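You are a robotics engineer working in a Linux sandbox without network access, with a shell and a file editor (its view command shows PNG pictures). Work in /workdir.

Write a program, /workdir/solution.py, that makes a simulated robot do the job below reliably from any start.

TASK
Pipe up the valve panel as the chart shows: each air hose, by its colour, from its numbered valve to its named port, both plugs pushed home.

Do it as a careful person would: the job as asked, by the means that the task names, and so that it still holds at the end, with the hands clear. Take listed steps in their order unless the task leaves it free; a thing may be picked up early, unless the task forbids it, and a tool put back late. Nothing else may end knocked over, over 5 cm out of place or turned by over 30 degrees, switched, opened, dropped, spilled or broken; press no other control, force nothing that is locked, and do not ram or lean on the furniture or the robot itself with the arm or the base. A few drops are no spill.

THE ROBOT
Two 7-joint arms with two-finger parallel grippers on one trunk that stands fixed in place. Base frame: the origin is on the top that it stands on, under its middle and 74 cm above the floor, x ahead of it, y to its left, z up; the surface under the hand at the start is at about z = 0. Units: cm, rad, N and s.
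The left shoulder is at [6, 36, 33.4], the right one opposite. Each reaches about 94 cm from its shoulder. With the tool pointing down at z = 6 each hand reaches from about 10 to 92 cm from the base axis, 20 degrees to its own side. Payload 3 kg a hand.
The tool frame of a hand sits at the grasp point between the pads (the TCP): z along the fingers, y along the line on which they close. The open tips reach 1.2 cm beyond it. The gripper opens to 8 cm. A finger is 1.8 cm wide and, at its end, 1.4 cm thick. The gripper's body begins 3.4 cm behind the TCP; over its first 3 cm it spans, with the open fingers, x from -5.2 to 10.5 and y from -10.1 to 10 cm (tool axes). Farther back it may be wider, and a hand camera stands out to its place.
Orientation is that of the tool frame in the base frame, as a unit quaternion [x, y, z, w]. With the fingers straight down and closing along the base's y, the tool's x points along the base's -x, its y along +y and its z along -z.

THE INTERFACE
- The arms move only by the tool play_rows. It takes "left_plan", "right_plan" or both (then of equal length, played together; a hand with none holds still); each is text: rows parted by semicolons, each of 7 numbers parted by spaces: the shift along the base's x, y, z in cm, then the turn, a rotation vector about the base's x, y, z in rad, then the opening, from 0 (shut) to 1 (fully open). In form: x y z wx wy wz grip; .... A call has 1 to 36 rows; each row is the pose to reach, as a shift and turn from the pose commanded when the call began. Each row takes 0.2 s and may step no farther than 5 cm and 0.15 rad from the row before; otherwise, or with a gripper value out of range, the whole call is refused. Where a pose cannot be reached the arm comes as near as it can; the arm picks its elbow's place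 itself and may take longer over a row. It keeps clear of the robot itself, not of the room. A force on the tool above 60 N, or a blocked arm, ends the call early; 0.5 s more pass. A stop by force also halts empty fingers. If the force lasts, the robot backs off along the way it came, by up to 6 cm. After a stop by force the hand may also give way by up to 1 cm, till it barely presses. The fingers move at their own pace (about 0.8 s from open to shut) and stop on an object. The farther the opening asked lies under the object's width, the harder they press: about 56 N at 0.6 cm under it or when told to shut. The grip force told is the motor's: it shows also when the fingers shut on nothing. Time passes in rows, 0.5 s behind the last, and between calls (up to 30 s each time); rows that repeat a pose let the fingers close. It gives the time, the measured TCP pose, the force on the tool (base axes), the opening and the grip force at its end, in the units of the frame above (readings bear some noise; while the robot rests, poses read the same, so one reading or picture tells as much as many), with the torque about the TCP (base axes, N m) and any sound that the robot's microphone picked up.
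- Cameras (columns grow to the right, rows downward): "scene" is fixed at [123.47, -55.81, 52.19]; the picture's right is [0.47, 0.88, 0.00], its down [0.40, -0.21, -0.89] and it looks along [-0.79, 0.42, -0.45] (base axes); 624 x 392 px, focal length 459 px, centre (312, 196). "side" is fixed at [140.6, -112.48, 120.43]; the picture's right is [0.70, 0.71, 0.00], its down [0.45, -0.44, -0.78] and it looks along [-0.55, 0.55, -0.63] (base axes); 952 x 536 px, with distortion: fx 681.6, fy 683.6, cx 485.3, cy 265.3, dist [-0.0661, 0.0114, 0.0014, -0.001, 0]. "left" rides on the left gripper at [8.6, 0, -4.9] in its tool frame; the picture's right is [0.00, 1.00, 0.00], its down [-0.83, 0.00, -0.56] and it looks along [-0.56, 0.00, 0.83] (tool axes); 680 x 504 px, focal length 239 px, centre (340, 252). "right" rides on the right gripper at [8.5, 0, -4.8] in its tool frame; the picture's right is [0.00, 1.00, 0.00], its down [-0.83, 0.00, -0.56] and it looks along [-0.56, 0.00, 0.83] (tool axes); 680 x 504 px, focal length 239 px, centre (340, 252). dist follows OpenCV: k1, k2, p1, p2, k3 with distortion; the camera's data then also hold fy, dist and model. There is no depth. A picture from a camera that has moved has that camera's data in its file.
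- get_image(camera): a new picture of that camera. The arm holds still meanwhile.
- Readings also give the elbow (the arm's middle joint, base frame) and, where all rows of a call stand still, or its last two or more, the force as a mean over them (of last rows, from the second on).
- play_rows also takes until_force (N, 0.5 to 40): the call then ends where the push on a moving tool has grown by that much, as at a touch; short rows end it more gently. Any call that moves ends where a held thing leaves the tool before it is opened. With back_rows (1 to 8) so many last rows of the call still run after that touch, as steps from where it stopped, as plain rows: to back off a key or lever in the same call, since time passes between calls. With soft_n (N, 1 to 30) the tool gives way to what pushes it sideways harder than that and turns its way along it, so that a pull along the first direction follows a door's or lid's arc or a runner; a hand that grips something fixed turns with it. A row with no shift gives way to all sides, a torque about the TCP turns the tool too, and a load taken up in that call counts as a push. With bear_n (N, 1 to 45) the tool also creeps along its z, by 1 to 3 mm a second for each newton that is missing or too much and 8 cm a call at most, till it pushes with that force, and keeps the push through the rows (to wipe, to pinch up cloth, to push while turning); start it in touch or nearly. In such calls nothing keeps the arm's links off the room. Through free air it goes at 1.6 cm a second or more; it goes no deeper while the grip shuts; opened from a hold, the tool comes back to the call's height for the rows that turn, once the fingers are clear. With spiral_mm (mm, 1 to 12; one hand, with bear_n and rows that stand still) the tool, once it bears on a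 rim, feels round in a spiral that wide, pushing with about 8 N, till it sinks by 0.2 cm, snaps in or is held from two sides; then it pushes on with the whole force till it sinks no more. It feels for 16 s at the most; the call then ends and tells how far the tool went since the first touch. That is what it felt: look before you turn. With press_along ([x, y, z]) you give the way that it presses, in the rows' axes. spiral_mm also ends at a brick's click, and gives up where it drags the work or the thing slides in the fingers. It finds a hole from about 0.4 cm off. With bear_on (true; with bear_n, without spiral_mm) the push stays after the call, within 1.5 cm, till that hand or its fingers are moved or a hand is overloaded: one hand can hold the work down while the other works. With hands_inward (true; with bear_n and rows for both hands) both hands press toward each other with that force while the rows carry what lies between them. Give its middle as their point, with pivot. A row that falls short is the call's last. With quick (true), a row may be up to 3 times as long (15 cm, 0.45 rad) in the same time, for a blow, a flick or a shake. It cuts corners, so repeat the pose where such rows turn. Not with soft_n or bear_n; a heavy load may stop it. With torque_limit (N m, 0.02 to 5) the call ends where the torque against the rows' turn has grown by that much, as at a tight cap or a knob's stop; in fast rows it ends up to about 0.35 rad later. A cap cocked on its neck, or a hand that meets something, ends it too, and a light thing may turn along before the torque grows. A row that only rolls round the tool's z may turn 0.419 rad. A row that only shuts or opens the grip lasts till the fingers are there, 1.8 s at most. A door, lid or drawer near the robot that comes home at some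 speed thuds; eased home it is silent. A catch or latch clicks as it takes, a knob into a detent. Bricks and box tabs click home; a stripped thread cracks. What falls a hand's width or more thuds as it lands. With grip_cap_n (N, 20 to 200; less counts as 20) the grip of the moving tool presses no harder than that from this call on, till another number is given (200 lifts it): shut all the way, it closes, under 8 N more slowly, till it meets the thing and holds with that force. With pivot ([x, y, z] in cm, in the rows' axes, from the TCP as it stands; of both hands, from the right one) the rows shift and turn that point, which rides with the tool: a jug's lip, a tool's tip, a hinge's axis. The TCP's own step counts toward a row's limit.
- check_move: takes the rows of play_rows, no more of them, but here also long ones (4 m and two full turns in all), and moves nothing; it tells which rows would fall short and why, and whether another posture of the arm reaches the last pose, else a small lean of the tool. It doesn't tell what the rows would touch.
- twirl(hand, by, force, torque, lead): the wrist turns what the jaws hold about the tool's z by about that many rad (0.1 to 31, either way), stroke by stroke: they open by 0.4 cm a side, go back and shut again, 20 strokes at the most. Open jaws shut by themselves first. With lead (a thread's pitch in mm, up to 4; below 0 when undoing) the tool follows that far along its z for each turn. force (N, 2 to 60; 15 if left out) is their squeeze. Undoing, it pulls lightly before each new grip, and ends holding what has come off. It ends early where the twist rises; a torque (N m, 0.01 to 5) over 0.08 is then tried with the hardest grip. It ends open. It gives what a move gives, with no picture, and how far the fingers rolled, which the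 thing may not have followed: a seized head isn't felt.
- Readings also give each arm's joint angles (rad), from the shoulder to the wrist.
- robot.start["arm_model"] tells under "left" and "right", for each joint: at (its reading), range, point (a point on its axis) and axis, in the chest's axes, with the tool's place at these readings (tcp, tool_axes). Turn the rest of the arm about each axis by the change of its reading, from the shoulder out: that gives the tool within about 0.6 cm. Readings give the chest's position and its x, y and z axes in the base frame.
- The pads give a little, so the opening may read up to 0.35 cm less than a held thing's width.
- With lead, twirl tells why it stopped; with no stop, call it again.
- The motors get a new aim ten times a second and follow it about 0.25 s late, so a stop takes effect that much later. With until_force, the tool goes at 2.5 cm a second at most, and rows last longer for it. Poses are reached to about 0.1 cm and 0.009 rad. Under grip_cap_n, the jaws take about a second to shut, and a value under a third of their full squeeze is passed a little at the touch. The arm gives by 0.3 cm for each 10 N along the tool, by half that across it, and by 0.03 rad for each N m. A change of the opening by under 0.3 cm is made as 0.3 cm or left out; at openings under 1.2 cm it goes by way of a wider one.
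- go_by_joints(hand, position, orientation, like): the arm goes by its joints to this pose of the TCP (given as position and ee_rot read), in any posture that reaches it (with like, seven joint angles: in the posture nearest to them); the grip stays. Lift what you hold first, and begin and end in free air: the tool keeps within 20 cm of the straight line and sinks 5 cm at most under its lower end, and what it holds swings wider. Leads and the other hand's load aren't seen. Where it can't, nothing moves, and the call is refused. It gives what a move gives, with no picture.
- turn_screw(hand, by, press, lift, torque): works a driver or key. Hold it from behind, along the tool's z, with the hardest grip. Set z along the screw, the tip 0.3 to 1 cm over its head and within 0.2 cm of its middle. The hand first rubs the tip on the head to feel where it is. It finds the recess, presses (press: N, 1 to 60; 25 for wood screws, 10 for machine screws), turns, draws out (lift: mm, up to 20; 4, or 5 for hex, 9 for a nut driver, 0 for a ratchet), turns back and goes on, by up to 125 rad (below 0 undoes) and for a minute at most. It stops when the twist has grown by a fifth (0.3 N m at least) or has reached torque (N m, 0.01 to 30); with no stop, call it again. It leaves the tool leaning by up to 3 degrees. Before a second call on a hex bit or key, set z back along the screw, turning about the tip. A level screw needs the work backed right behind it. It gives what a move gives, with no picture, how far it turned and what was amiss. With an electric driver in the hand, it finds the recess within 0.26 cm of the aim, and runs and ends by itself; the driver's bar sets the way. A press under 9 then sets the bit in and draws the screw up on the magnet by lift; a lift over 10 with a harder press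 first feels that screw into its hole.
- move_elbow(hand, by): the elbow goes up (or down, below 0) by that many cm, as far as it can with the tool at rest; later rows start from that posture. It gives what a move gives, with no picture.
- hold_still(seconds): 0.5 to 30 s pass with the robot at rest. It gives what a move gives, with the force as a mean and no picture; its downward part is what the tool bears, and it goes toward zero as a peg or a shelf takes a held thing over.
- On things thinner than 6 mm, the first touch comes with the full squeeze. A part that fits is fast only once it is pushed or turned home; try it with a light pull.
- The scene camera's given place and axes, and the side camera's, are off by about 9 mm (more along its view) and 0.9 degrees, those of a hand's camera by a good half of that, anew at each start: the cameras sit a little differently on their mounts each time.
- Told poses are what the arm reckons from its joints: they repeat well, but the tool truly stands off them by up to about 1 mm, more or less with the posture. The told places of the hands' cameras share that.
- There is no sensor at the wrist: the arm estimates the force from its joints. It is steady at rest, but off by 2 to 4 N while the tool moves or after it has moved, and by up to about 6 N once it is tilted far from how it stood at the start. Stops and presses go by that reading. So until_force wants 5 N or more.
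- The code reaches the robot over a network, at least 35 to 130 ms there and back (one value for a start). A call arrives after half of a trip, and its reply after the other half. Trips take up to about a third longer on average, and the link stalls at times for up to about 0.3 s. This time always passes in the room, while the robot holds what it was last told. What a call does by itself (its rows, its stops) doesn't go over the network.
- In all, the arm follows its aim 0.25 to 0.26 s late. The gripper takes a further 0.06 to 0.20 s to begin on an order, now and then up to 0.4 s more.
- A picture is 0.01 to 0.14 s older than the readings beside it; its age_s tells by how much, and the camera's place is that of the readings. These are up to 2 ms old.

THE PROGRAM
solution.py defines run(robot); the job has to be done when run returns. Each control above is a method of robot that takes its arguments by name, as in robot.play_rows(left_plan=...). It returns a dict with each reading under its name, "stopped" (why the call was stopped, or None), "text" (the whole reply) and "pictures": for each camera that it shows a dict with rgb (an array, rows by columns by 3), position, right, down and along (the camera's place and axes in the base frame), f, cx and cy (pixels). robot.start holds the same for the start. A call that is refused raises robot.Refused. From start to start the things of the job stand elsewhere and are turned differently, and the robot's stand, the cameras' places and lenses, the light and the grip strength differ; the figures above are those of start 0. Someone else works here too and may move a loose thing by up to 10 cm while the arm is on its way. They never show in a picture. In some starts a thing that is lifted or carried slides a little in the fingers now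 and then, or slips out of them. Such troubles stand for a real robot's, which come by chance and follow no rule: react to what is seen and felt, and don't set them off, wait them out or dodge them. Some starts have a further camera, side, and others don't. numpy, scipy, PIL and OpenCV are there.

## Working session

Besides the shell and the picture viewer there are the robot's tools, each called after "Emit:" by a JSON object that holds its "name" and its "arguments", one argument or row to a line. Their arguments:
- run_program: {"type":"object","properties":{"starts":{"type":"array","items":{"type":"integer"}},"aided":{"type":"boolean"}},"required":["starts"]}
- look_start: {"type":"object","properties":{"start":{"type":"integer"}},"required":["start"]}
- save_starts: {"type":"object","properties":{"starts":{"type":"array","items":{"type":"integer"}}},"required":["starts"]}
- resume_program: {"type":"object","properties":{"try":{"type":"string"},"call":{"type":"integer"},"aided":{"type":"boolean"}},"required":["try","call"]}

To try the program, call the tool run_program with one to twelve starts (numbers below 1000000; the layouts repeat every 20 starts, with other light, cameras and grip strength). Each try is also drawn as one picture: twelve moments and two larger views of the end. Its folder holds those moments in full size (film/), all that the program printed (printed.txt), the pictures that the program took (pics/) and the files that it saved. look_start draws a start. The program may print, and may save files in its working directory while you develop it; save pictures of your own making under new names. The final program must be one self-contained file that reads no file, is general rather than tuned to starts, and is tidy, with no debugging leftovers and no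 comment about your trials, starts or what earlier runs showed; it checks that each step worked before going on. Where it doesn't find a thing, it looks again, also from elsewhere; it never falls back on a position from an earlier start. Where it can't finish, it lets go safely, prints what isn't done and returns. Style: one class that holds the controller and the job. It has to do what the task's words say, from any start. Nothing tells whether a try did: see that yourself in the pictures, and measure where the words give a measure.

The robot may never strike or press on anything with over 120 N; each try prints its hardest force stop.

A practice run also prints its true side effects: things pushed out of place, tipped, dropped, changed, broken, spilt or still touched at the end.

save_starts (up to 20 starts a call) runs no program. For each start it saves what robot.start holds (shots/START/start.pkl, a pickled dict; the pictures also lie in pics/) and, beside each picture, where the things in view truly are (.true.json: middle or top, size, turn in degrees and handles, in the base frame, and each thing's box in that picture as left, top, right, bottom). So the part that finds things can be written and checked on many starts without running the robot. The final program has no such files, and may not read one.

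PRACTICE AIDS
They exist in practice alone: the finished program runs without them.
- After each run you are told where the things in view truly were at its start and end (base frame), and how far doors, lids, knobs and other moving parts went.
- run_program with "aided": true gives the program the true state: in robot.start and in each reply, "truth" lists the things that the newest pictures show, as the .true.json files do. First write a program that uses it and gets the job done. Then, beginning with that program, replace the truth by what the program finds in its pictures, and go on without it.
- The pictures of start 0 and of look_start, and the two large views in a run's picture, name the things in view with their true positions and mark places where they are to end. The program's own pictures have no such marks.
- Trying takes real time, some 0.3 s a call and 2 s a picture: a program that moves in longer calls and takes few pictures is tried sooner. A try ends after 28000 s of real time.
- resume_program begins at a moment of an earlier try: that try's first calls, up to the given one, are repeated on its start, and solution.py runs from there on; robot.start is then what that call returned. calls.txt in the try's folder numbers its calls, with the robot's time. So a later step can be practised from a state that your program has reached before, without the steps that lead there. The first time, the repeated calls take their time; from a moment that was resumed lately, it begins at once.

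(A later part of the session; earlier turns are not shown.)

View /workdir/tmp/m0.png

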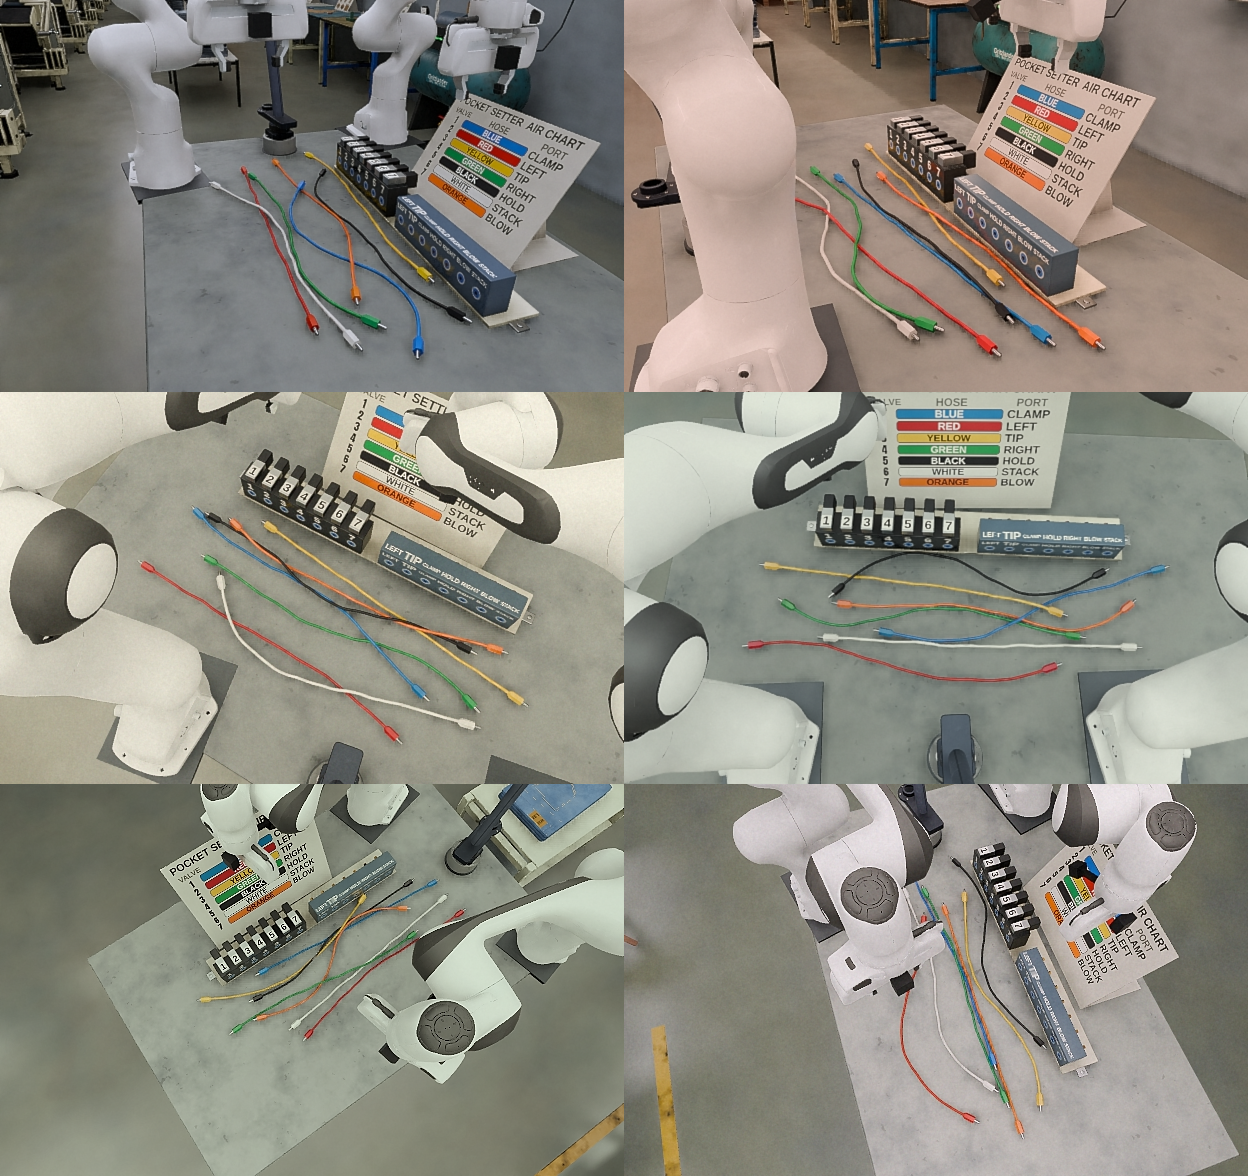

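View /workdir/tmp/m1.png

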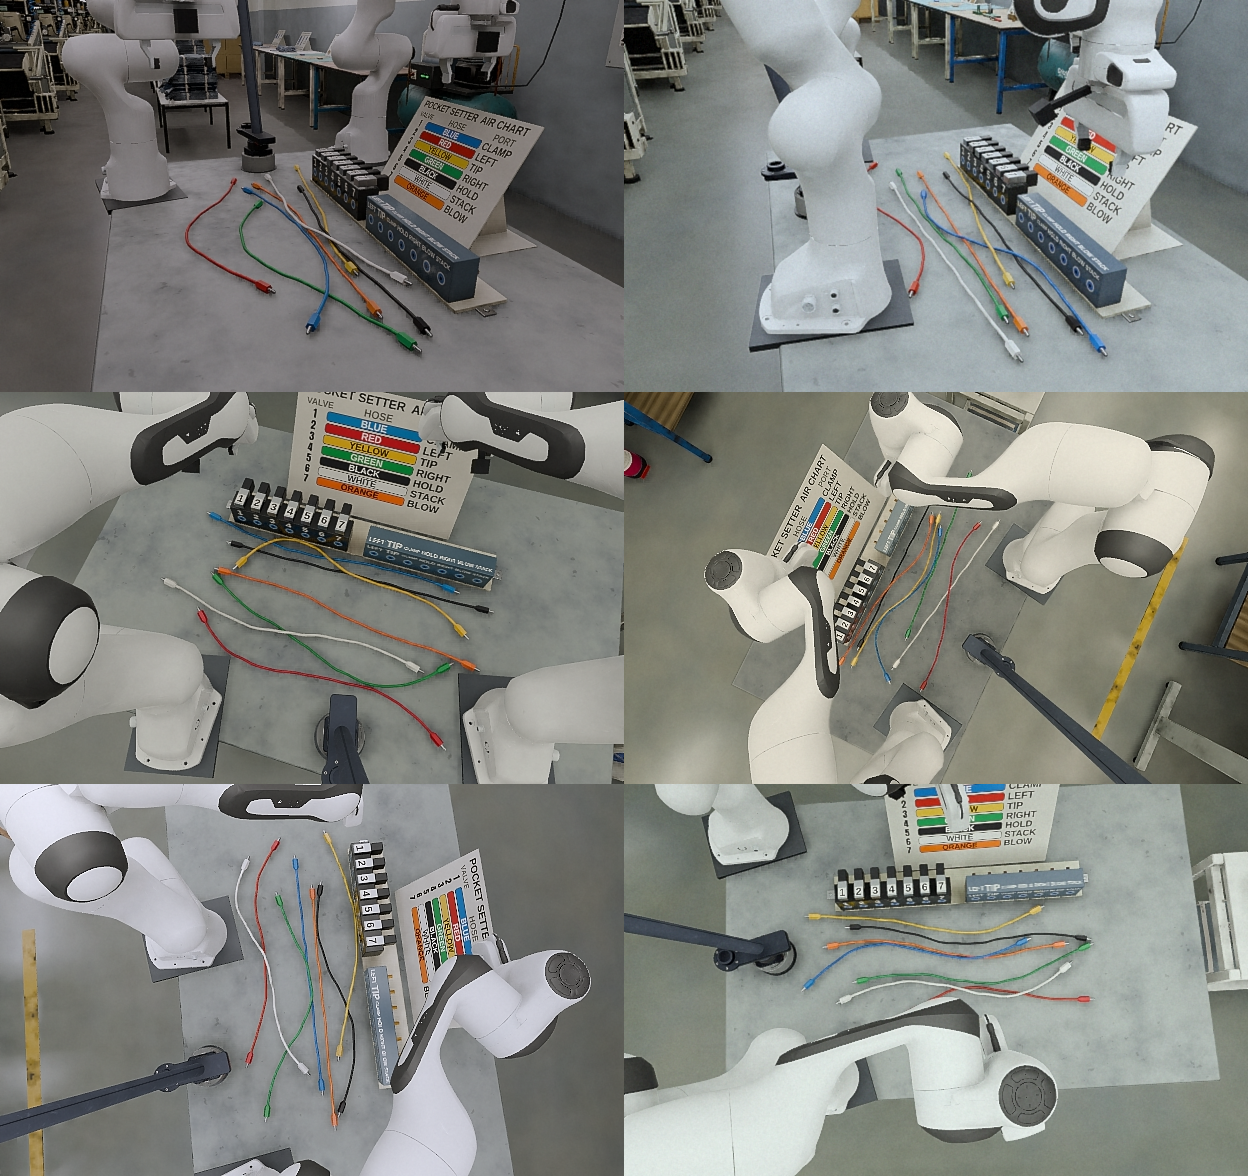

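View /workdir/tmp/m2.png

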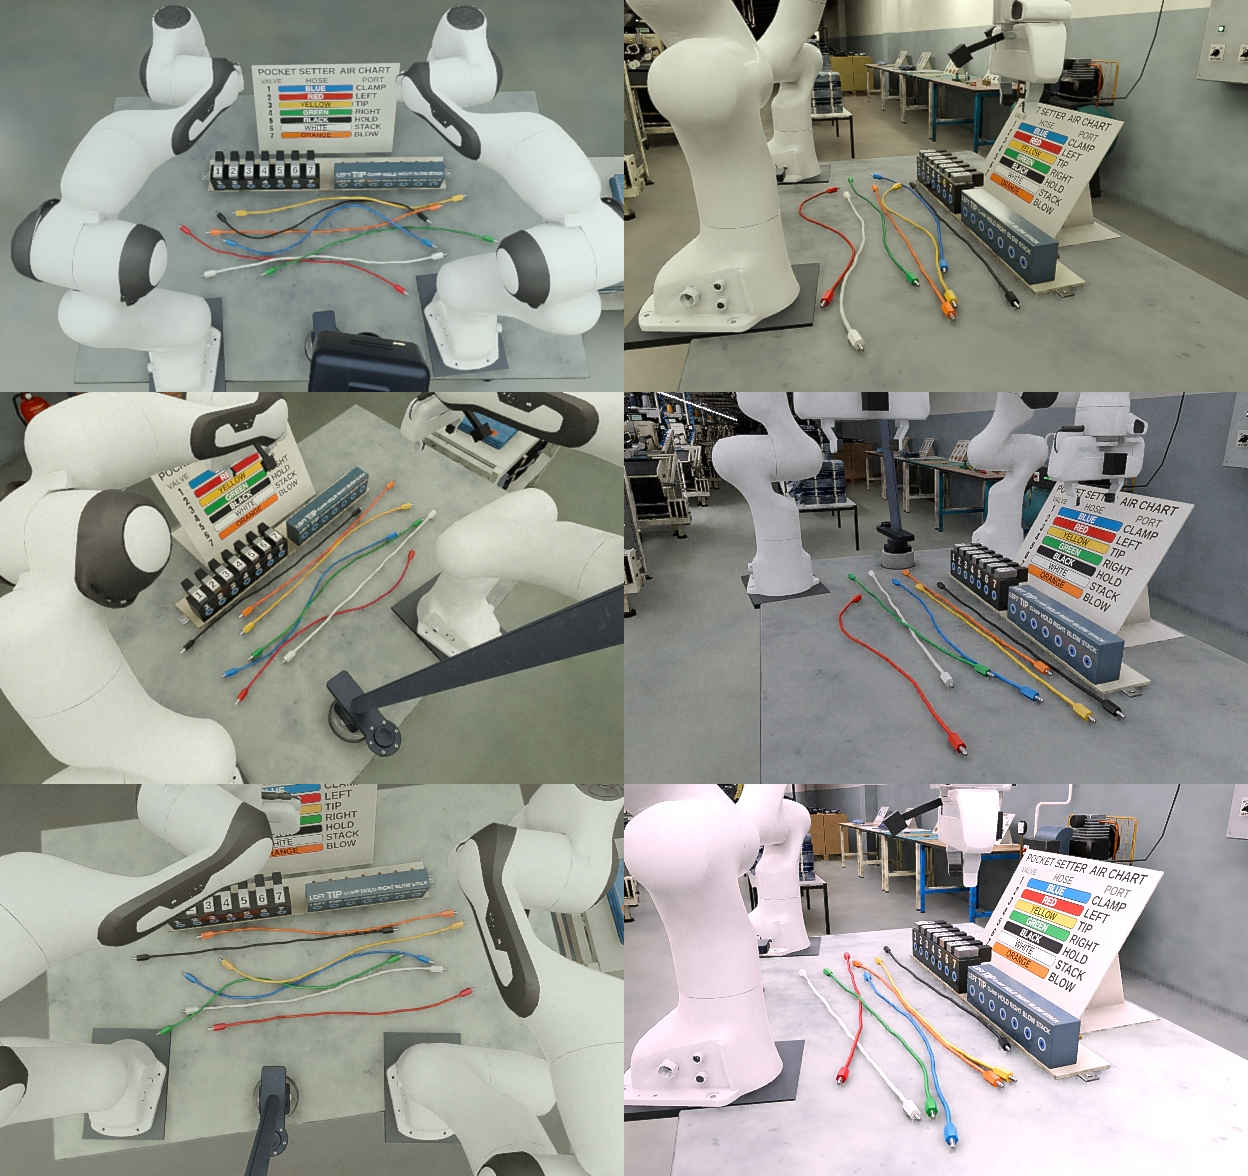

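```bash
cd /workdir; python3 -c "
import pickle,json,glob,numpy as np
names=set()
for i in range(20):
    d=pickle.load(open(f'shots/{i}/start.pkl','rb'))
    am=d['arm_model']
    print(i,'L',am['left']['point'][0],'R',am['right']['point'][0],d['chest position'],d['left_position'],d['left_ee_rot'],d['right_position'],d['right_ee_rot'],{k:(v['rgb'].shape[:2],v['f']) for k,v in d['pictures'].items()}, d['pictures']['scene']['position'])
    for f in glob.glob(f'shots/{i}/pics/*.true.json'):
        for t in json.load(open(f))['things']: names.add(t['name'])
print(names)
for c in ['left','right','side']:
    for t in json.load(open(f'shots/0/pics/000_{c}.true.json'))['things']: print(c,t)
"
```

```text
0 L [6.0, 36.0, 0.0] R [6.0, -36.0, 0.0] [0.01, 0.01, 33.39] [64.02, 10.8, 31.57] [0.0, 1.0, 0.0, -0.002] [46.89, -26.57, 36.43] [0.001, 1.0, -0.001, 0.0] {'scene': ((392, 624), 459.3), 'right': ((504, 680), 238.7), 'left': ((504, 680), 238.7), 'side': ((536, 952), 681.6)} [123.47 -55.81  52.19]
1 L [6.0, 36.0, 0.0] R [6.0, -36.0, 0.0] [-0.0, -0.0, 33.4] [59.61, 9.0, 32.72] [0.0, 1.0, 0.0, 0.0] [46.73, -27.49, 34.27] [-0.001, 1.0, 0.0, 0.001] {'scene': ((392, 624), 537.8), 'right': ((504, 680), 238.7), 'left': ((504, 680), 238.7), 'side': ((536, 952), 681.6)} [  7.55 -92.01  50.49]
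2 L [6.0, 36.0, 0.0] R [6.0, -36.0, 0.0] [-0.01, -0.02, 33.39] [53.95, 35.3, 33.31] [-0.001, 1.0, 0.0, -0.001] [54.76, -2.21, 28.62] [0.0, 1.0, 0.0, 0.0] {'scene': ((392, 624), 538.0), 'right': ((504, 680), 238.7), 'left': ((504, 680), 238.7), 'side': ((536, 952), 518.2)} [ -2.29   2.03 108.29]
3 L [6.0, 36.0, 0.0] R [6.0, -36.0, 0.0] [0.02, 0.01, 33.38] [52.18, 20.23, 28.86] [0.0, 1.0, 0.001, -0.001] [62.44, -22.88, 37.45] [0.0, 1.0, 0.0, 0.0] {'scene': ((392, 624), 538.5), 'right': ((504, 680), 238.7), 'left': ((504, 680), 238.7), 'side': ((536, 952), 586.9)} [ -1.35   3.77 110.4 ]
4 L [6.0, 36.0, 0.0] R [6.0, -36.0, 0.0] [-0.01, 0.0, 33.41] [66.55, 16.94, 37.53] [0.0, 1.0, 0.0, 0.0] [56.74, -37.19, 28.26] [0.0, 1.0, 0.0, 0.0] {'scene': ((392, 624), 366.7), 'right': ((504, 680), 238.7), 'left': ((504, 680), 238.7), 'side': ((536, 952), 681.6)} [ 79.51   7.75 112.66]
5 L [6.0, 36.0, 0.0] R [6.0, -36.0, 0.0] [0.02, -0.0, 33.41] [59.49, 5.54, 31.65] [-0.001, 1.0, -0.001, 0.001] [49.53, -35.57, 35.29] [0.001, 1.0, 0.0, -0.001] {'scene': ((392, 624), 406.2), 'right': ((504, 680), 238.7), 'left': ((504, 680), 238.7), 'side': ((536, 952), 681.6)} [ 75.97 -42.12 105.13]
6 L [6.0, 36.0, 0.0] R [6.0, -36.0, 0.0] [-0.02, -0.01, 33.41] [61.2, 18.32, 32.52] [0.0, 1.0, 0.0, 0.0] [45.01, -32.27, 35.58] [-0.002, 1.0, 0.0, 0.0] {'scene': ((392, 624), 472.6), 'right': ((504, 680), 238.7), 'left': ((504, 680), 238.7), 'side': ((536, 952), 573.1)} [128.12 -53.59  41.13]
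7 L [6.0, 36.0, 0.0] R [6.0, -36.0, 0.0] [-0.0, -0.0, 33.41] [64.96, 0.48, 33.55] [0.0, 1.0, 0.0, 0.0] [42.48, -48.7, 28.99] [0.0, 1.0, 0.0, 0.0] {'scene': ((392, 624), 484.3), 'right': ((504, 680), 238.7), 'left': ((504, 680), 238.7), 'side': ((536, 952), 681.6)} [   7.39 -107.06   54.46]
8 L [6.0, 36.0, 0.0] R [6.0, -36.0, 0.0] [0.0, 0.01, 33.42] [48.3, 29.12, 32.93] [0.0, 1.0, 0.0, -0.001] [52.94, -20.29, 31.11] [0.002, 1.0, 0.0, 0.001] {'scene': ((392, 624), 455.9), 'right': ((504, 680), 238.7), 'left': ((504, 680), 238.7), 'side': ((536, 952), 561.8)} [ -8.44   5.16 104.98]
9 L [6.0, 36.0, 0.0] R [6.0, -36.0, 0.0] [0.0, 0.01, 33.4] [55.04, 11.52, 32.97] [0.0, 1.0, 0.0, 0.0] [48.77, -29.08, 33.24] [0.0, 1.0, 0.0, -0.001] {'scene': ((392, 624), 309.5), 'right': ((504, 680), 238.7), 'left': ((504, 680), 238.7), 'side': ((536, 952), 681.6)} [ 22.09  -3.39 112.32]
10 L [6.0, 36.0, 0.0] R [6.0, -36.0, 0.0] [0.01, -0.0, 33.41] [47.63, 49.73, 30.71] [0.001, 1.0, 0.0, -0.001] [65.65, 0.39, 29.36] [0.0, 1.0, 0.0, 0.0] {'scene': ((392, 624), 420.7), 'right': ((504, 680), 238.7), 'left': ((504, 680), 238.7), 'side': ((536, 952), 543.6)} [ 28.8    1.98 115.64]
11 L [6.0, 36.0, 0.0] R [6.0, -36.0, 0.0] [-0.01, -0.0, 33.39] [51.7, 11.13, 33.71] [-0.001, 1.0, -0.001, -0.002] [44.84, -42.75, 34.08] [0.0, 1.0, 0.0, 0.0] {'scene': ((392, 624), 417.3), 'right': ((504, 680), 238.7), 'left': ((504, 680), 238.7), 'side': ((536, 952), 541.7)} [ 38.54 -32.51 109.82]
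12 L [6.0, 36.0, 0.0] R [6.0, -36.0, 0.0] [-0.02, -0.02, 33.41] [55.37, 22.83, 34.26] [0.0, 1.0, 0.0, 0.0] [48.52, -30.44, 34.8] [-0.001, 1.0, 0.0, 0.001] {'scene': ((392, 624), 538.5), 'right': ((504, 680), 238.7), 'left': ((504, 680), 238.7), 'side': ((536, 952), 530.8)} [-15.     3.69 140.48]
13 L [6.0, 36.0, 0.0] R [6.0, -36.0, 0.0] [0.0, -0.01, 33.4] [64.48, -1.21, 34.22] [0.001, 1.0, 0.0, 0.0] [48.05, -37.35, 30.33] [0.001, 1.0, 0.0, 0.0] {'scene': ((392, 624), 439.1), 'right': ((504, 680), 238.7), 'left': ((504, 680), 238.7), 'side': ((536, 952), 681.6)} [ 21.62 -99.51  37.56]
14 L [6.0, 36.0, 0.0] R [6.0, -36.0, 0.0] [0.0, 0.01, 33.41] [54.95, -10.83, 28.14] [0.0, 1.0, 0.0, 0.0] [29.52, -42.31, 37.46] [0.001, 1.0, 0.001, 0.0] {'scene': ((392, 624), 402.4), 'right': ((504, 680), 238.7), 'left': ((504, 680), 238.7), 'side': ((536, 952), 528.5)} [-11.11  21.49  92.57]
15 L [6.0, 36.0, 0.0] R [6.0, -36.0, 0.0] [-0.01, -0.0, 33.39] [66.31, 10.71, 28.43] [0.001, 1.0, 0.0, 0.0] [58.96, -30.17, 38.41] [0.002, 1.0, 0.001, 0.0] {'scene': ((392, 624), 460.1), 'right': ((504, 680), 238.7), 'left': ((504, 680), 238.7), 'side': ((536, 952), 681.6)} [128.79 -55.43  39.56]
16 L [6.0, 36.0, 0.0] R [6.0, -36.0, 0.0] [-0.01, -0.02, 33.41] [48.29, 4.76, 36.4] [0.0, 1.0, 0.0, 0.0] [41.48, -40.14, 36.39] [0.0, 1.0, 0.0, 0.0] {'scene': ((392, 624), 448.9), 'right': ((504, 680), 238.7), 'left': ((504, 680), 238.7), 'side': ((536, 952), 681.6)} [  8.73  -7.05 110.34]
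17 L [6.0, 36.0, 0.0] R [6.0, -36.0, 0.0] [-0.01, -0.01, 33.4] [54.79, 2.66, 37.19] [0.0, 1.0, 0.001, 0.0] [40.35, -37.44, 29.52] [0.0, 1.0, 0.0, 0.0] {'scene': ((392, 624), 519.3), 'right': ((504, 680), 238.7), 'left': ((504, 680), 238.7), 'side': ((536, 952), 464.2)} [  24.25 -109.61   39.06]
18 L [6.0, 36.0, 0.0] R [6.0, -36.0, 0.0] [-0.0, 0.02, 33.39] [46.34, 36.46, 31.95] [0.0, 1.0, 0.0, 0.0] [51.78, -8.33, 34.12] [0.0, 1.0, -0.001, 0.0] {'scene': ((392, 624), 538.5), 'right': ((504, 680), 238.7), 'left': ((504, 680), 238.7), 'side': ((536, 952), 586.5)} [ -4.44   5.2  110.06]
19 L [6.0, 36.0, 0.0] R [6.0, -36.0, 0.0] [-0.02, 0.01, 33.41] [55.0, 7.01, 37.82] [0.0, 1.0, 0.0, 0.001] [44.95, -39.45, 38.52] [0.002, 1.0, 0.0, 0.0] {'scene': ((392, 624), 424.6), 'right': ((504, 680), 238.7), 'left': ((504, 680), 238.7), 'side': ((536, 952), 659.3)} [ 69.95 -44.14 105.66]
{'blue air hose', 'red air hose', 'black hose plug', 'black air hose', 'red hose plug', 'white air hose', 'yellow air hose', 'green hose plug', 'yellow hose plug', 'blue hose plug', 'green air hose'}
left {'name': 'blue air hose', 'centre': [56.4, -13.7, 0.4], 'corners': [[29.9, -8.5, 1.2], [29.9, -8.5, 1.2], [83.6, -15.8, 0.7], [83.6, -15.8, 0.7]], 'top_z': 1.2, 'box': [69, 0, 214, 271]}
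left {'name': 'blue hose plug', 'centre': [28.4, -7.1, 1.3], 'size': [1.4, 1.6, 4.4], 'yaw': 91.0, 'tilt': 93, 'foot_top_z': [0.5, 2.2]}
left {'name': 'blue hose plug', 'centre': [85.1, -17.2, 0.7], 'size': [1.4, 1.6, 4.4], 'yaw': 36.0, 'tilt': 90, 'foot_top_z': [0.0, 1.4], 'box': [187, 268, 201, 284]}
left {'name': 'red air hose', 'centre': [42.5, -22.5, 0.3], 'corners': [[13.4, -16.6, 0.7], [13.4, -16.6, 0.7], [71.6, -28.3, 0.7], [71.6, -28.3, 0.7]], 'top_z': 0.7, 'box': [15, 0, 100, 212]}
left {'name': 'red hose plug', 'centre': [11.4, -16.2, 0.7], 'size': [1.4, 1.6, 4.4], 'yaw': -65.0, 'tilt': 90, 'foot_top_z': [0.0, 1.4]}
left {'name': 'red hose plug', 'centre': [73.6, -28.7, 0.7], 'size': [1.4, 1.6, 4.4], 'yaw': 157.0, 'tilt': 90, 'foot_top_z': [0.0, 1.4], 'box': [92, 210, 109, 235]}
left {'name': 'yellow air hose', 'centre': [40.9, 1.5, 0.3], 'corners': [[11.7, 5.2, 0.7], [11.7, 5.2, 0.7], [70.0, -4.0, 0.7], [70.0, -4.0, 0.7]], 'top_z': 0.7, 'box': [232, 16, 245, 202]}
left {'name': 'yellow hose plug', 'centre': [9.7, 4.9, 0.7], 'size': [1.4, 1.6, 4.4], 'yaw': -73.0, 'tilt': 90, 'foot_top_z': [0.0, 1.4]}
left {'name': 'yellow hose plug', 'centre': [72.0, -4.1, 0.7], 'size': [1.4, 1.6, 4.4], 'yaw': -113.0, 'tilt': 90, 'foot_top_z': [0.0, 1.4], 'box': [239, 202, 246, 223]}
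left {'name': 'green air hose', 'centre': [47.2, -19.5, 0.3], 'corners': [[18.1, -15.6, 0.7], [18.1, -15.6, 0.7], [75.9, -20.8, 0.7], [75.9, -20.8, 0.7]], 'top_z': 0.7, 'box': [51, 0, 155, 235]}
left {'name': 'green hose plug', 'centre': [16.1, -15.8, 0.7], 'size': [1.4, 1.6, 4.4], 'yaw': -38.0, 'tilt': 90, 'foot_top_z': [0.0, 1.4]}
left {'name': 'green hose plug', 'centre': [77.6, -19.9, 0.7], 'size': [1.4, 1.6, 4.4], 'yaw': -65.0, 'tilt': 90, 'foot_top_z': [0.0, 1.4], 'box': [151, 232, 175, 253]}
left {'name': 'black air hose', 'centre': [51.6, -6.1, 0.3], 'corners': [[24.0, 1.0, 0.7], [24.0, 1.0, 0.7], [80.8, -7.0, 0.7], [80.8, -7.0, 0.7]], 'top_z': 0.7, 'box': [177, 0, 241, 258]}
left {'name': 'black hose plug', 'centre': [22.7, 2.5, 0.7], 'size': [1.4, 1.6, 4.4], 'yaw': 34.0, 'tilt': 90, 'foot_top_z': [0.0, 1.4]}
left {'name': 'black hose plug', 'centre': [82.7, -6.5, 0.7], 'size': [1.4, 1.6, 4.4], 'yaw': -47.0, 'tilt': 90, 'foot_top_z': [0.0, 1.4], 'box': [237, 256, 249, 275]}
left {'name': 'white air hose', 'centre': [48.1, -23.1, 0.5], 'corners': [[19.4, -25.7, 0.7], [19.4, -25.7, 0.7], [77.4, -24.9, 0.7], [77.4, -24.9, 0.7]], 'top_z': 0.9, 'box': [38, 0, 136, 242]}
right {'name': 'blue air hose', 'centre': [56.4, -13.7, 0.4], 'corners': [[29.9, -8.5, 1.2], [29.9, -8.5, 1.2], [83.6, -15.8, 0.7], [83.6, -15.8, 0.7]], 'top_z': 1.2, 'box': [382, 15, 486, 310]}
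right {'name': 'blue hose plug', 'centre': [28.4, -7.1, 1.3], 'size': [1.4, 1.6, 4.4], 'yaw': 91.0, 'tilt': 93, 'foot_top_z': [0.5, 2.2], 'box': [482, 0, 510, 20]}
right {'name': 'blue hose plug', 'centre': [85.1, -17.2, 0.7], 'size': [1.4, 1.6, 4.4], 'yaw': 36.0, 'tilt': 90, 'foot_top_z': [0.0, 1.4], 'box': [370, 308, 384, 319]}
right {'name': 'red air hose', 'centre': [42.5, -22.5, 0.3], 'corners': [[13.4, -16.6, 0.7], [13.4, -16.6, 0.7], [71.6, -28.3, 0.7], [71.6, -28.3, 0.7]], 'top_z': 0.7, 'box': [332, 0, 400, 273]}
right {'name': 'red hose plug', 'centre': [11.4, -16.2, 0.7], 'size': [1.4, 1.6, 4.4], 'yaw': -65.0, 'tilt': 90, 'foot_top_z': [0.0, 1.4]}
right {'name': 'red hose plug', 'centre': [73.6, -28.7, 0.7], 'size': [1.4, 1.6, 4.4], 'yaw': 157.0, 'tilt': 90, 'foot_top_z': [0.0, 1.4], 'box': [327, 271, 336, 287]}
right {'name': 'yellow air hose', 'centre': [40.9, 1.5, 0.3], 'corners': [[11.7, 5.2, 0.7], [11.7, 5.2, 0.7], [70.0, -4.0, 0.7], [70.0, -4.0, 0.7]], 'top_z': 0.7, 'box': [441, 0, 595, 267]}
right {'name': 'yellow hose plug', 'centre': [9.7, 4.9, 0.7], 'size': [1.4, 1.6, 4.4], 'yaw': -73.0, 'tilt': 90, 'foot_top_z': [0.0, 1.4]}
right {'name': 'yellow hose plug', 'centre': [72.0, -4.1, 0.7], 'size': [1.4, 1.6, 4.4], 'yaw': -113.0, 'tilt': 90, 'foot_top_z': [0.0, 1.4], 'box': [435, 265, 445, 282]}
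right {'name': 'green air hose', 'centre': [47.2, -19.5, 0.3], 'corners': [[18.1, -15.6, 0.7], [18.1, -15.6, 0.7], [75.9, -20.8, 0.7], [75.9, -20.8, 0.7]], 'top_z': 0.7, 'box': [352, 0, 430, 287]}
right {'name': 'green hose plug', 'centre': [16.1, -15.8, 0.7], 'size': [1.4, 1.6, 4.4], 'yaw': -38.0, 'tilt': 90, 'foot_top_z': [0.0, 1.4]}
right {'name': 'green hose plug', 'centre': [77.6, -19.9, 0.7], 'size': [1.4, 1.6, 4.4], 'yaw': -65.0, 'tilt': 90, 'foot_top_z': [0.0, 1.4], 'box': [362, 285, 373, 299]}
right {'name': 'black air hose', 'centre': [51.6, -6.1, 0.3], 'corners': [[24.0, 1.0, 0.7], [24.0, 1.0, 0.7], [80.8, -7.0, 0.7], [80.8, -7.0, 0.7]], 'top_z': 0.7, 'box': [417, 0, 535, 302]}
right {'name': 'black hose plug', 'centre': [22.7, 2.5, 0.7], 'size': [1.4, 1.6, 4.4], 'yaw': 34.0, 'tilt': 90, 'foot_top_z': [0.0, 1.4]}
right {'name': 'black hose plug', 'centre': [82.7, -6.5, 0.7], 'size': [1.4, 1.6, 4.4], 'yaw': -47.0, 'tilt': 90, 'foot_top_z': [0.0, 1.4], 'box': [416, 300, 423, 313]}
right {'name': 'white air hose', 'centre': [48.1, -23.1, 0.5], 'corners': [[19.4, -25.7, 0.7], [19.4, -25.7, 0.7], [77.4, -24.9, 0.7], [77.4, -24.9, 0.7]], 'top_z': 0.9, 'box': [346, 0, 386, 292]}
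side {'name': 'blue air hose', 'centre': [56.4, -13.7, 0.4], 'corners': [[29.9, -8.5, 1.2], [29.9, -8.5, 1.2], [83.6, -15.8, 0.7], [83.6, -15.8, 0.7]], 'top_z': 1.2, 'box': [468, 256, 606, 372]}
side {'name': 'blue hose plug', 'centre': [28.4, -7.1, 1.3], 'size': [1.4, 1.6, 4.4], 'yaw': 91.0, 'tilt': 93, 'foot_top_z': [0.5, 2.2], 'box': [467, 246, 473, 257]}
side {'name': 'blue hose plug', 'centre': [85.1, -17.2, 0.7], 'size': [1.4, 1.6, 4.4], 'yaw': 36.0, 'tilt': 90, 'foot_top_z': [0.0, 1.4], 'box': [602, 371, 611, 388]}
side {'name': 'red air hose', 'centre': [42.5, -22.5, 0.3], 'corners': [[13.4, -16.6, 0.7], [13.4, -16.6, 0.7], [71.6, -28.3, 0.7], [71.6, -28.3, 0.7]], 'top_z': 0.7, 'box': [410, 244, 532, 373]}
side {'name': 'red hose plug', 'centre': [11.4, -16.2, 0.7], 'size': [1.4, 1.6, 4.4], 'yaw': -65.0, 'tilt': 90, 'foot_top_z': [0.0, 1.4], 'box': [402, 237, 411, 247]}
side {'name': 'red hose plug', 'centre': [73.6, -28.7, 0.7], 'size': [1.4, 1.6, 4.4], 'yaw': 157.0, 'tilt': 90, 'foot_top_z': [0.0, 1.4], 'box': [530, 372, 544, 386]}
side {'name': 'yellow air hose', 'centre': [40.9, 1.5, 0.3], 'corners': [[11.7, 5.2, 0.7], [11.7, 5.2, 0.7], [70.0, -4.0, 0.7], [70.0, -4.0, 0.7]], 'top_z': 0.7, 'box': [461, 212, 590, 320]}
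side {'name': 'yellow hose plug', 'centre': [9.7, 4.9, 0.7], 'size': [1.4, 1.6, 4.4], 'yaw': -73.0, 'tilt': 90, 'foot_top_z': [0.0, 1.4], 'box': [451, 207, 462, 214]}
side {'name': 'yellow hose plug', 'centre': [72.0, -4.1, 0.7], 'size': [1.4, 1.6, 4.4], 'yaw': -113.0, 'tilt': 90, 'foot_top_z': [0.0, 1.4], 'box': [589, 318, 605, 329]}
side {'name': 'green air hose', 'centre': [47.2, -19.5, 0.3], 'corners': [[18.1, -15.6, 0.7], [18.1, -15.6, 0.7], [75.9, -20.8, 0.7], [75.9, -20.8, 0.7]], 'top_z': 0.7, 'box': [422, 250, 566, 367]}
side {'name': 'green hose plug', 'centre': [16.1, -15.8, 0.7], 'size': [1.4, 1.6, 4.4], 'yaw': -38.0, 'tilt': 90, 'foot_top_z': [0.0, 1.4], 'box': [412, 244, 424, 253]}
side {'name': 'green hose plug', 'centre': [77.6, -19.9, 0.7], 'size': [1.4, 1.6, 4.4], 'yaw': -65.0, 'tilt': 90, 'foot_top_z': [0.0, 1.4], 'box': [565, 364, 584, 372]}
side {'name': 'black air hose', 'centre': [51.6, -6.1, 0.3], 'corners': [[24.0, 1.0, 0.7], [24.0, 1.0, 0.7], [80.8, -7.0, 0.7], [80.8, -7.0, 0.7]], 'top_z': 0.7, 'box': [478, 235, 617, 349]}
side {'name': 'black hose plug', 'centre': [22.7, 2.5, 0.7], 'size': [1.4, 1.6, 4.4], 'yaw': 34.0, 'tilt': 90, 'foot_top_z': [0.0, 1.4], 'box': [477, 226, 483, 236]}
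side {'name': 'black hose plug', 'centre': [82.7, -6.5, 0.7], 'size': [1.4, 1.6, 4.4], 'yaw': -47.0, 'tilt': 90, 'foot_top_z': [0.0, 1.4], 'box': [617, 345, 635, 355]}
side {'name': 'white air hose', 'centre': [48.1, -23.1, 0.5], 'corners': [[19.4, -25.7, 0.7], [19.4, -25.7, 0.7], [77.4, -24.9, 0.7], [77.4, -24.9, 0.7]], 'top_z': 0.9, 'box': [399, 267, 560, 379]}
```

```bash
cd /workdir; python3 -c "
import cv2,numpy as np
for n,rng in enumerate([range(1,4),range(4,7)]):
    ims=[cv2.imread(f'shots/{i}/pics/000_{c}.png') for i in rng for c in ('left','right')]
    cv2.imwrite(f'tmp/h{n}.png',np.vstack([np.hstack(ims[k:k+2]) for k in (0,2,4)]))
"; python3 -c "import sys; print(sys.version); import pkgutil; print([m.name for m in pkgutil.iter_modules() if 'site-packages' in str(m.module_finder) or 'dist-packages' in str(m.module_finder)])"
```

```text
3.13.15 (main, Aug  5 2026, 12:25:43) [GCC 15.3.0]
['OpenGL', 'PIL', 'absl', 'etils', 'fsspec', 'glfw', 'importlib_resources', 'mujoco', 'numpy', 'scipy', 'typing_extensions', 'zipp']
```

View /workdir/tmp/h0.png

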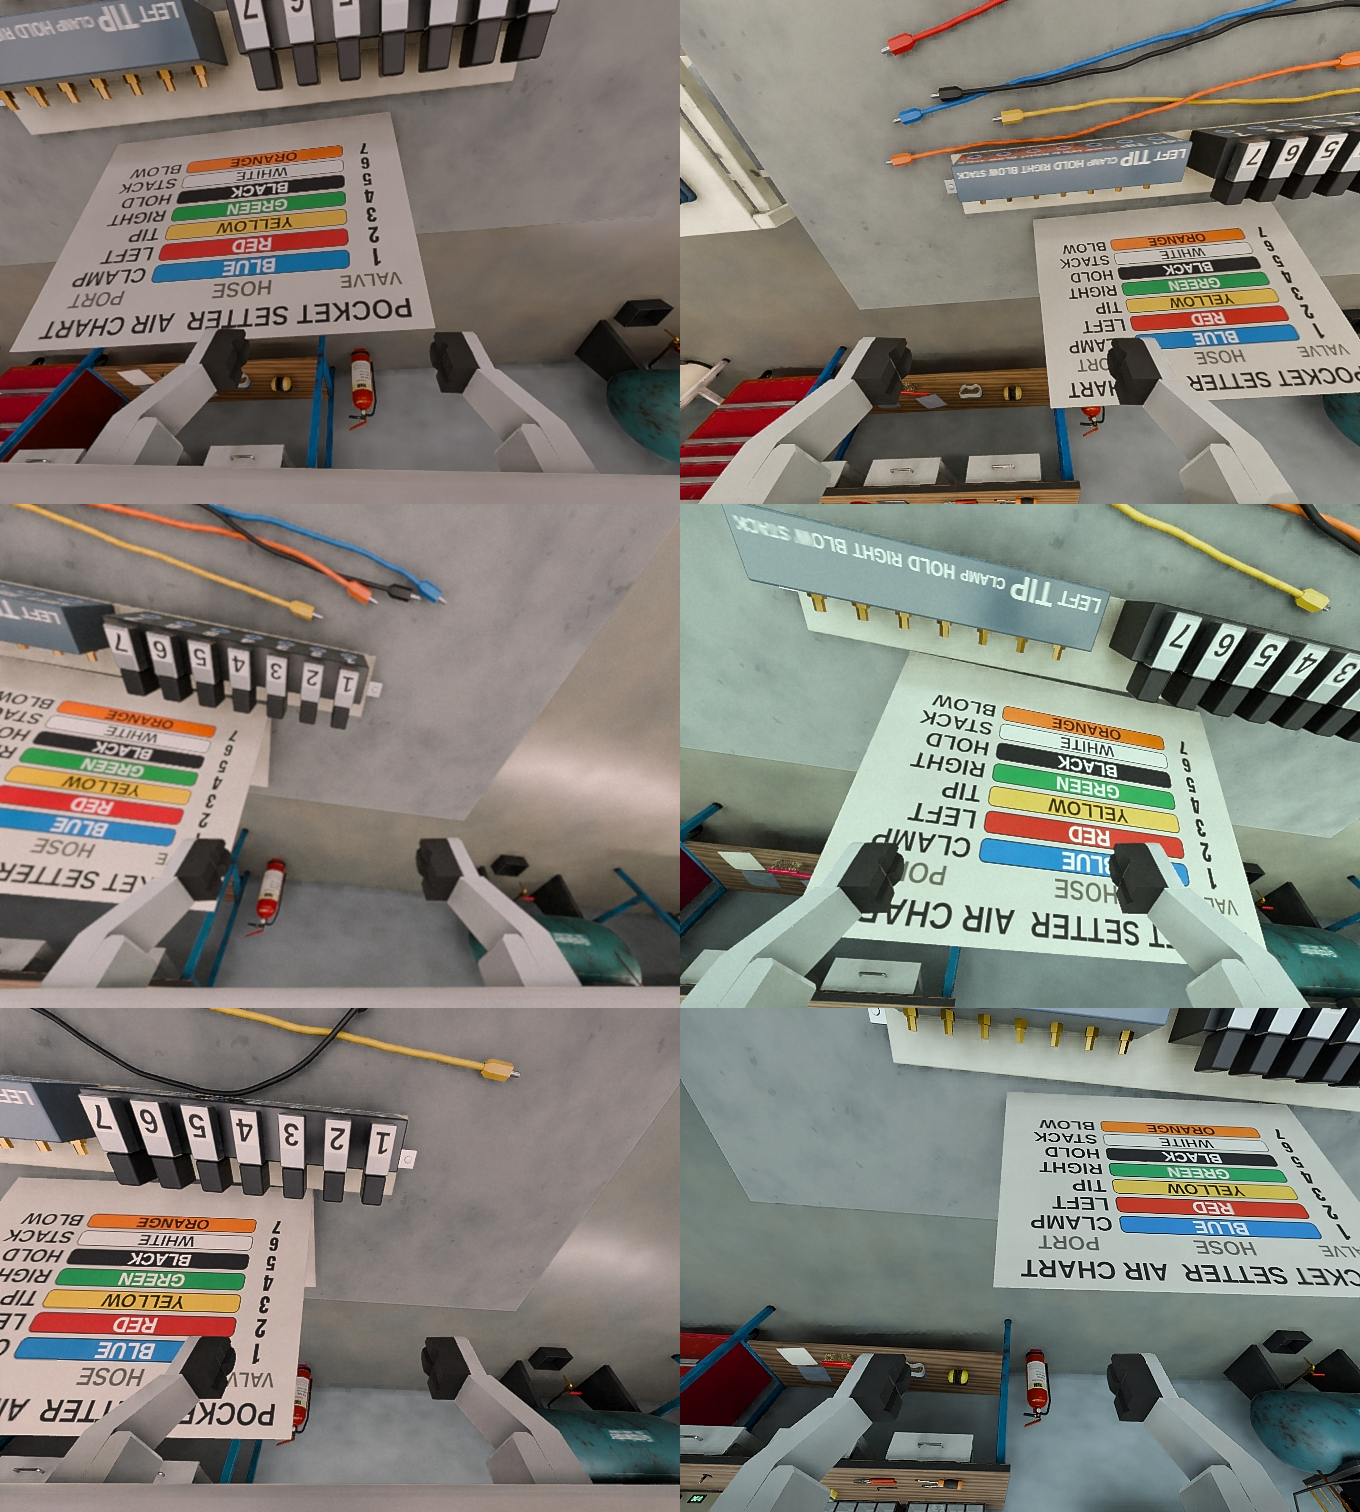

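```bash
cd /workdir; mkdir -p dev; cat > dev/base.py <<'EOF'
import numpy as np, cv2, pickle, time
from scipy.spatial.transform import Rotation as Rot

def unit(v):
    v=np.asarray(v,float); return v/np.linalg.norm(v)
def tool_rot(heading, tilt):
    """tool x (camera side) toward heading, fingers leaning toward heading by tilt"""
    h=np.array([np.cos(heading),np.sin(heading),0.]); up=np.array([0,0,1.])
    z=np.sin(tilt)*h-np.cos(tilt)*up; x=np.cos(tilt)*h+np.sin(tilt)*up
    return np.column_stack([x,np.cross(z,x),z])
class Dev:
    def __init__(s,robot):
        s.r=robot; s.st=robot.start; s.grip={h:min(1,robot.start[h+'_grip_width']/8) for h in('left','right')}; s.shots=[]
    def pose(s,h):
        return np.array(s.st[h+'_position']),Rot.from_quat(s.st[h+'_ee_rot']).as_matrix()
    def rows(s,h,p,R,grip=None,step=4.,astep=.14,rv=None):
        p0,R0=s.pose(h)
        if grip is not None: s.grip[h]=grip
        d=np.asarray(p,float)-p0; w=Rot.from_matrix(R@R0.T).as_rotvec() if rv is None else np.array(rv,float)
        n=int(max(1,np.ceil(np.linalg.norm(d)/step),np.ceil(np.linalg.norm(w)/astep)))
        return '; '.join(' '.join('%.4f'%v for v in [*(d*k/n),*(w*k/n),s.grip[h]]) for k in range(1,n+1))
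    def go(s,h,p,R,grip=None,step=4.,astep=.14,rv=None,show=False,**kw):
        s.st=s.r.play_rows(**{h+'_plan':s.rows(h,p,R,grip,step,astep,rv)},**kw)
        s.tell(h,show)
        return s.st
    def rel(s,h,rows,show=False,**kw):
        s.st=s.r.play_rows(**{h+'_plan':'; '.join(' '.join('%.4f'%v for v in r) for r in rows)},**kw); s.grip[h]=rows[-1][6]
        s.tell(h,show); return s.st
    def tell(s,h,show=False):
        st=s.st
        print(st['t'],h,st[h+'_position'],'F',st[h+'_contact_force'],'M',st[h+'_moment'],'w',st[h+'_grip_width'],st[h+'_grasp_force'],st[h+'_joint angles'],st['stopped'],list(st.get('pictures',{})))
        if show: print(st['text'], list(st))
    def shot(s,cam,tag=''):
        r=s.r.get_image(camera=cam); p=dict(r['pictures'][cam]); p['cam']=cam; p['tag']=tag
        p['state']={k:v for k,v in s.st.items() if k not in('pictures',)}
        p['reply']={k:v for k,v in r.items() if k not in('pictures',)}
        s.shots.append(p); return p
    def save(s):
        pickle.dump(s.shots,open('shots.pkl','wb'))
EOF
cat > dev/e1.py <<'EOF'
def run(robot):
    d=Dev(robot)
    c=robot.start['pictures']['scene']
    def hit(u,v,z):
        r=c['along']+c['right']*(u-c['cx'])/c['f']+c['down']*(v-c['cy'])/c['f']
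        return c['position']+r*(z-c['position'][2])/r[2]
    a=hit(205,149,3.5); b=hit(482,160,3.5); print(a,b)
    u=unit(b-a); n=np.cross([0,0,1],u); print(u,n); hd=np.arctan2(n[1],n[0])
    up=np.array([0,0,1.])
    try:
        print(robot.check_move(left_plan='-10 0 -10 0 0 0 1; -10 0 -10 0 0 3.1 1')['text'])
        print(robot.check_move(left_plan='-10 0 -10 0 0 0 1; -10 0 -10 0 0 -3.1 1'))
        d.go('right',[45,-25,30],tool_rot(np.pi,0),show=True)
        d.go('left',a+u*11-n*8+up*14,tool_rot(hd+np.pi,0)); p=d.shot('left'); print(p['reply'])
        d.go('left',a+u*11-n*7+up*3,tool_rot(hd+np.pi,0)); d.shot('left')
        d.go('left',a+u*4-n*7+up*3,tool_rot(hd+np.pi,0)); d.shot('left')
        d.go('left',a+u*25-n*10+up*14,tool_rot(hd+np.pi,0)); d.shot('left')
        d.go('left',[38,10,20],tool_rot(np.pi,0),grip=0.2); d.shot('left')
        d.go('right',b-u*11-n*8+up*14,tool_rot(hd+np.pi,0)); d.shot('right')
        d.go('right',b-u*11-n*7+up*3,tool_rot(hd+np.pi,0)); d.shot('right')
        d.go('right',[38,-14,25],tool_rot(-np.pi/2,-0.6)); d.shot('right')
        d.go('left',[38,10,20],tool_rot(np.pi/2,0),grip=0.); d.shot('right'); d.shot('left')
        d.shot('scene'); d.shot('side')
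    finally: d.save()
EOF
cat dev/base.py dev/e1.py > solution.py
```

```text
(no output)
```

Emit:
{"name": "run_program", "arguments": {
  "starts": [3],
  "aided": true
}}

```text
start 3: the program ran to its end; ended at 18 s after 24 calls; force stops 0; side effects: none; picture: runs/002_start3/film.png
truly, at the start (base frame, cm): blue air hose middle [29.0, -16.6, -0.2]; blue hose plug middle [25.8, 13.8, 0.1], turned -152.0 degrees; blue hose plug middle [37.7, -46.7, 0.1], turned -14.0 degrees; red air hose middle [18.9, 10.0, -0.3]; red hose plug middle [23.9, 40.9, 0.1], turned -171.0 degrees; red hose plug middle [17.1, -20.9, 0.1], turned 171.0 degrees; yellow air hose middle [36.0, 7.3, -0.2]; yellow hose plug middle [41.4, 38.6, 0.1], turned 31.0 degrees; yellow hose plug middle [28.6, -23.4, 0.1], turned -112.0 degrees; green air hose middle [28.4, 4.3, -0.3]; green hose plug middle [32.6, 34.4, 0.1], turned -47.0 degrees; green hose plug middle [23.3, -26.5, 0.1], turned -175.0 degrees; black air hose middle [38.2, -4.4, -0.2]; black hose plug middle [35.1, 23.8, 0.1], turned -49.0 degrees; black hose plug middle [37.2, -33.7, 0.1], turned -138.0 degrees; white air hose middle [22.4, -6.2, -0.3]
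truly, at the end (base frame, cm): blue air hose middle [29.0, -16.6, -0.2]; blue hose plug middle [25.8, 13.8, 0.1], turned -152.0 degrees; blue hose plug middle [37.7, -46.7, 0.1], turned -14.0 degrees; red air hose middle [18.9, 10.0, -0.3]; red hose plug middle [23.9, 40.9, 0.1], turned -171.0 degrees; red hose plug middle [17.1, -20.9, 0.1], turned 171.0 degrees; yellow air hose middle [36.0, 7.3, -0.2]; yellow hose plug middle [41.4, 38.6, 0.1], turned 31.0 degrees; yellow hose plug middle [28.6, -23.4, 0.1], turned -112.0 degrees; green air hose middle [28.4, 4.3, -0.3]; green hose plug middle [32.6, 34.4, 0.1], turned -47.0 degrees; green hose plug middle [23.3, -26.5, 0.1], turned -175.0 degrees; black air hose middle [38.2, -4.4, -0.2]; black hose plug middle [35.1, 23.8, 0.1], turned -49.0 degrees; black hose plug middle [37.2, -33.7, 0.1], turned -138.0 degrees; white air hose middle [22.4, -6.2, -0.3]
21.5, 0.2], [41.1, 36.6, 0.1]], 'top_z': 0.3}, {'name': 'yellow hose plug', 'centre': [41.4, 38.6, 0.1], 'size': [1.4, 1.6, 4.4], 'yaw': 31.0, 'tilt': 90, 'foot_top_z': [-0.6, 0.8]}, {'name': 'yellow hose plug', 'centre': [28.6, -23.4, 0.1], 'size': [1.4, 1.6, 4.4], 'yaw': -112.0, 'tilt': 86, 'foot_top_z': [-0.7, 1.0]}, {'name': 'green air hose', 'centre': [28.4, 4.3, -0.3], 'corners': [[31.5, 32.8, 0.1], [31.5, 32.8, 0.1], [23.8, -24.5, 0.1], [23.8, -24.5, 0.1]], 'top_z': 0.1}, {'name': 'green hose plug', 'centre': [32.6, 34.4, 0.1], 'size': [1.4, 1.6, 4.4], 'yaw': -47.0, 'tilt': 90, 'foot_top_z': [-0.6, 0.8]}, {'name': 'green hose plug', 'centre': [23.3, -26.5, 0.1], 'size': [1.4, 1.6, 4.4], 'yaw': -175.0, 'tilt': 90, 'foot_top_z': [-0.6, 0.8]}, {'name': 'black air hose', 'centre': [38.2, -4.4, -0.2], 'corners': [[37.8, 20.7, 0.3], [36.4, 22.3, 0.2], [36.4,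 -31.9, 0.1], [36.4, -31.9, 0.1]], 'top_z': 0.3}, {'name': 'black hose plug', 'centre': [35.1, 23.8, 0.1], 'size': [1.4, 1.6, 4.4], 'yaw': -49.0, 'tilt': 87, 'foot_top_z': [-0.7, 0.9]}, {'name': 'black hose plug', 'centre': [37.2, -33.7, 0.1], 'size': [1.4, 1.6, 4.4], 'yaw': -138.0, 'tilt': 90, 'foot_top_z': [-0.6, 0.8]}, {'name': 'white air hose', 'centre': [22.4, -6.2, -0.3], 'corners': [[24.8, 23.4, 0.1], [24.8, 23.4, 0.1], [20.7, -35.9, 0.1], [20.7, -35.9, 0.1]], 'top_z': 0.1}]}
4.5 left [38.86, 14.93, 6.5] F [0.0, 0.6, 1.7] M [0.01, -0.22, 0.04] w 7.99 0.1 [0.33, 0.19, 0.201, 2.733, -0.187, 0.229, 0.634] None []
5.6 left [39.41, 21.88, 6.51] F [1.3, -0.7, -0.2] M [0.06, 0.05, 0.18] w 7.99 0.1 [0.168, 0.143, 0.195, 2.824, -0.126, 0.175, 0.408] None []
7.4 left [34.74, 1.09, 17.5] F [0.1, 1.9, 0.3] M [-0.27, -0.02, 0.1] w 7.99 0.2 [0.419, -0.014, 0.463, 2.548, 0.009, 0.611, 0.801] None []
8.7 left [38.1, 10.09, 19.94] F [-0.8, -0.3, -1.9] M [-0.08, -0.1, 0.03] w 1.62 0.1 [0.346, -0.192, 0.344, 2.665, 0.115, 0.658, 0.593] None []
10.3 right [35.0, -22.61, 17.54] F [0.1, -0.1, -0.2] M [-0.07, -0.12, -0.07] w 7.99 0.1 [0.26, -0.414, 0.215, 2.962, 0.147, 0.592, 0.41] None []
11.5 right [36.05, -22.69, 6.45] F [-0.2, 1.5, 0.6] M [-0.34, -0.15, 0.07] w 7.99 0.0 [0.187, 0.089, 0.197, 2.925, -0.099, 0.133, 0.557] None []
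14.8 right [37.93, -14.0, 25.07] F [0.0, -0.3, -0.3] M [-0.02, 0.07, -0.09] w 7.99 0.1 [0.483, -0.443, -0.01, 2.826, 0.916, 0.682, -1.813] None []
17.8 left [38.02, 10.03, 20.06] F [1.1, 1.3, 0.2] M [-0.08, -0.15, 0.12] w 0.0 24.5 [0.511, -0.188, 0.176, 2.663, 0.056, 0.661, -0.937] None []
```

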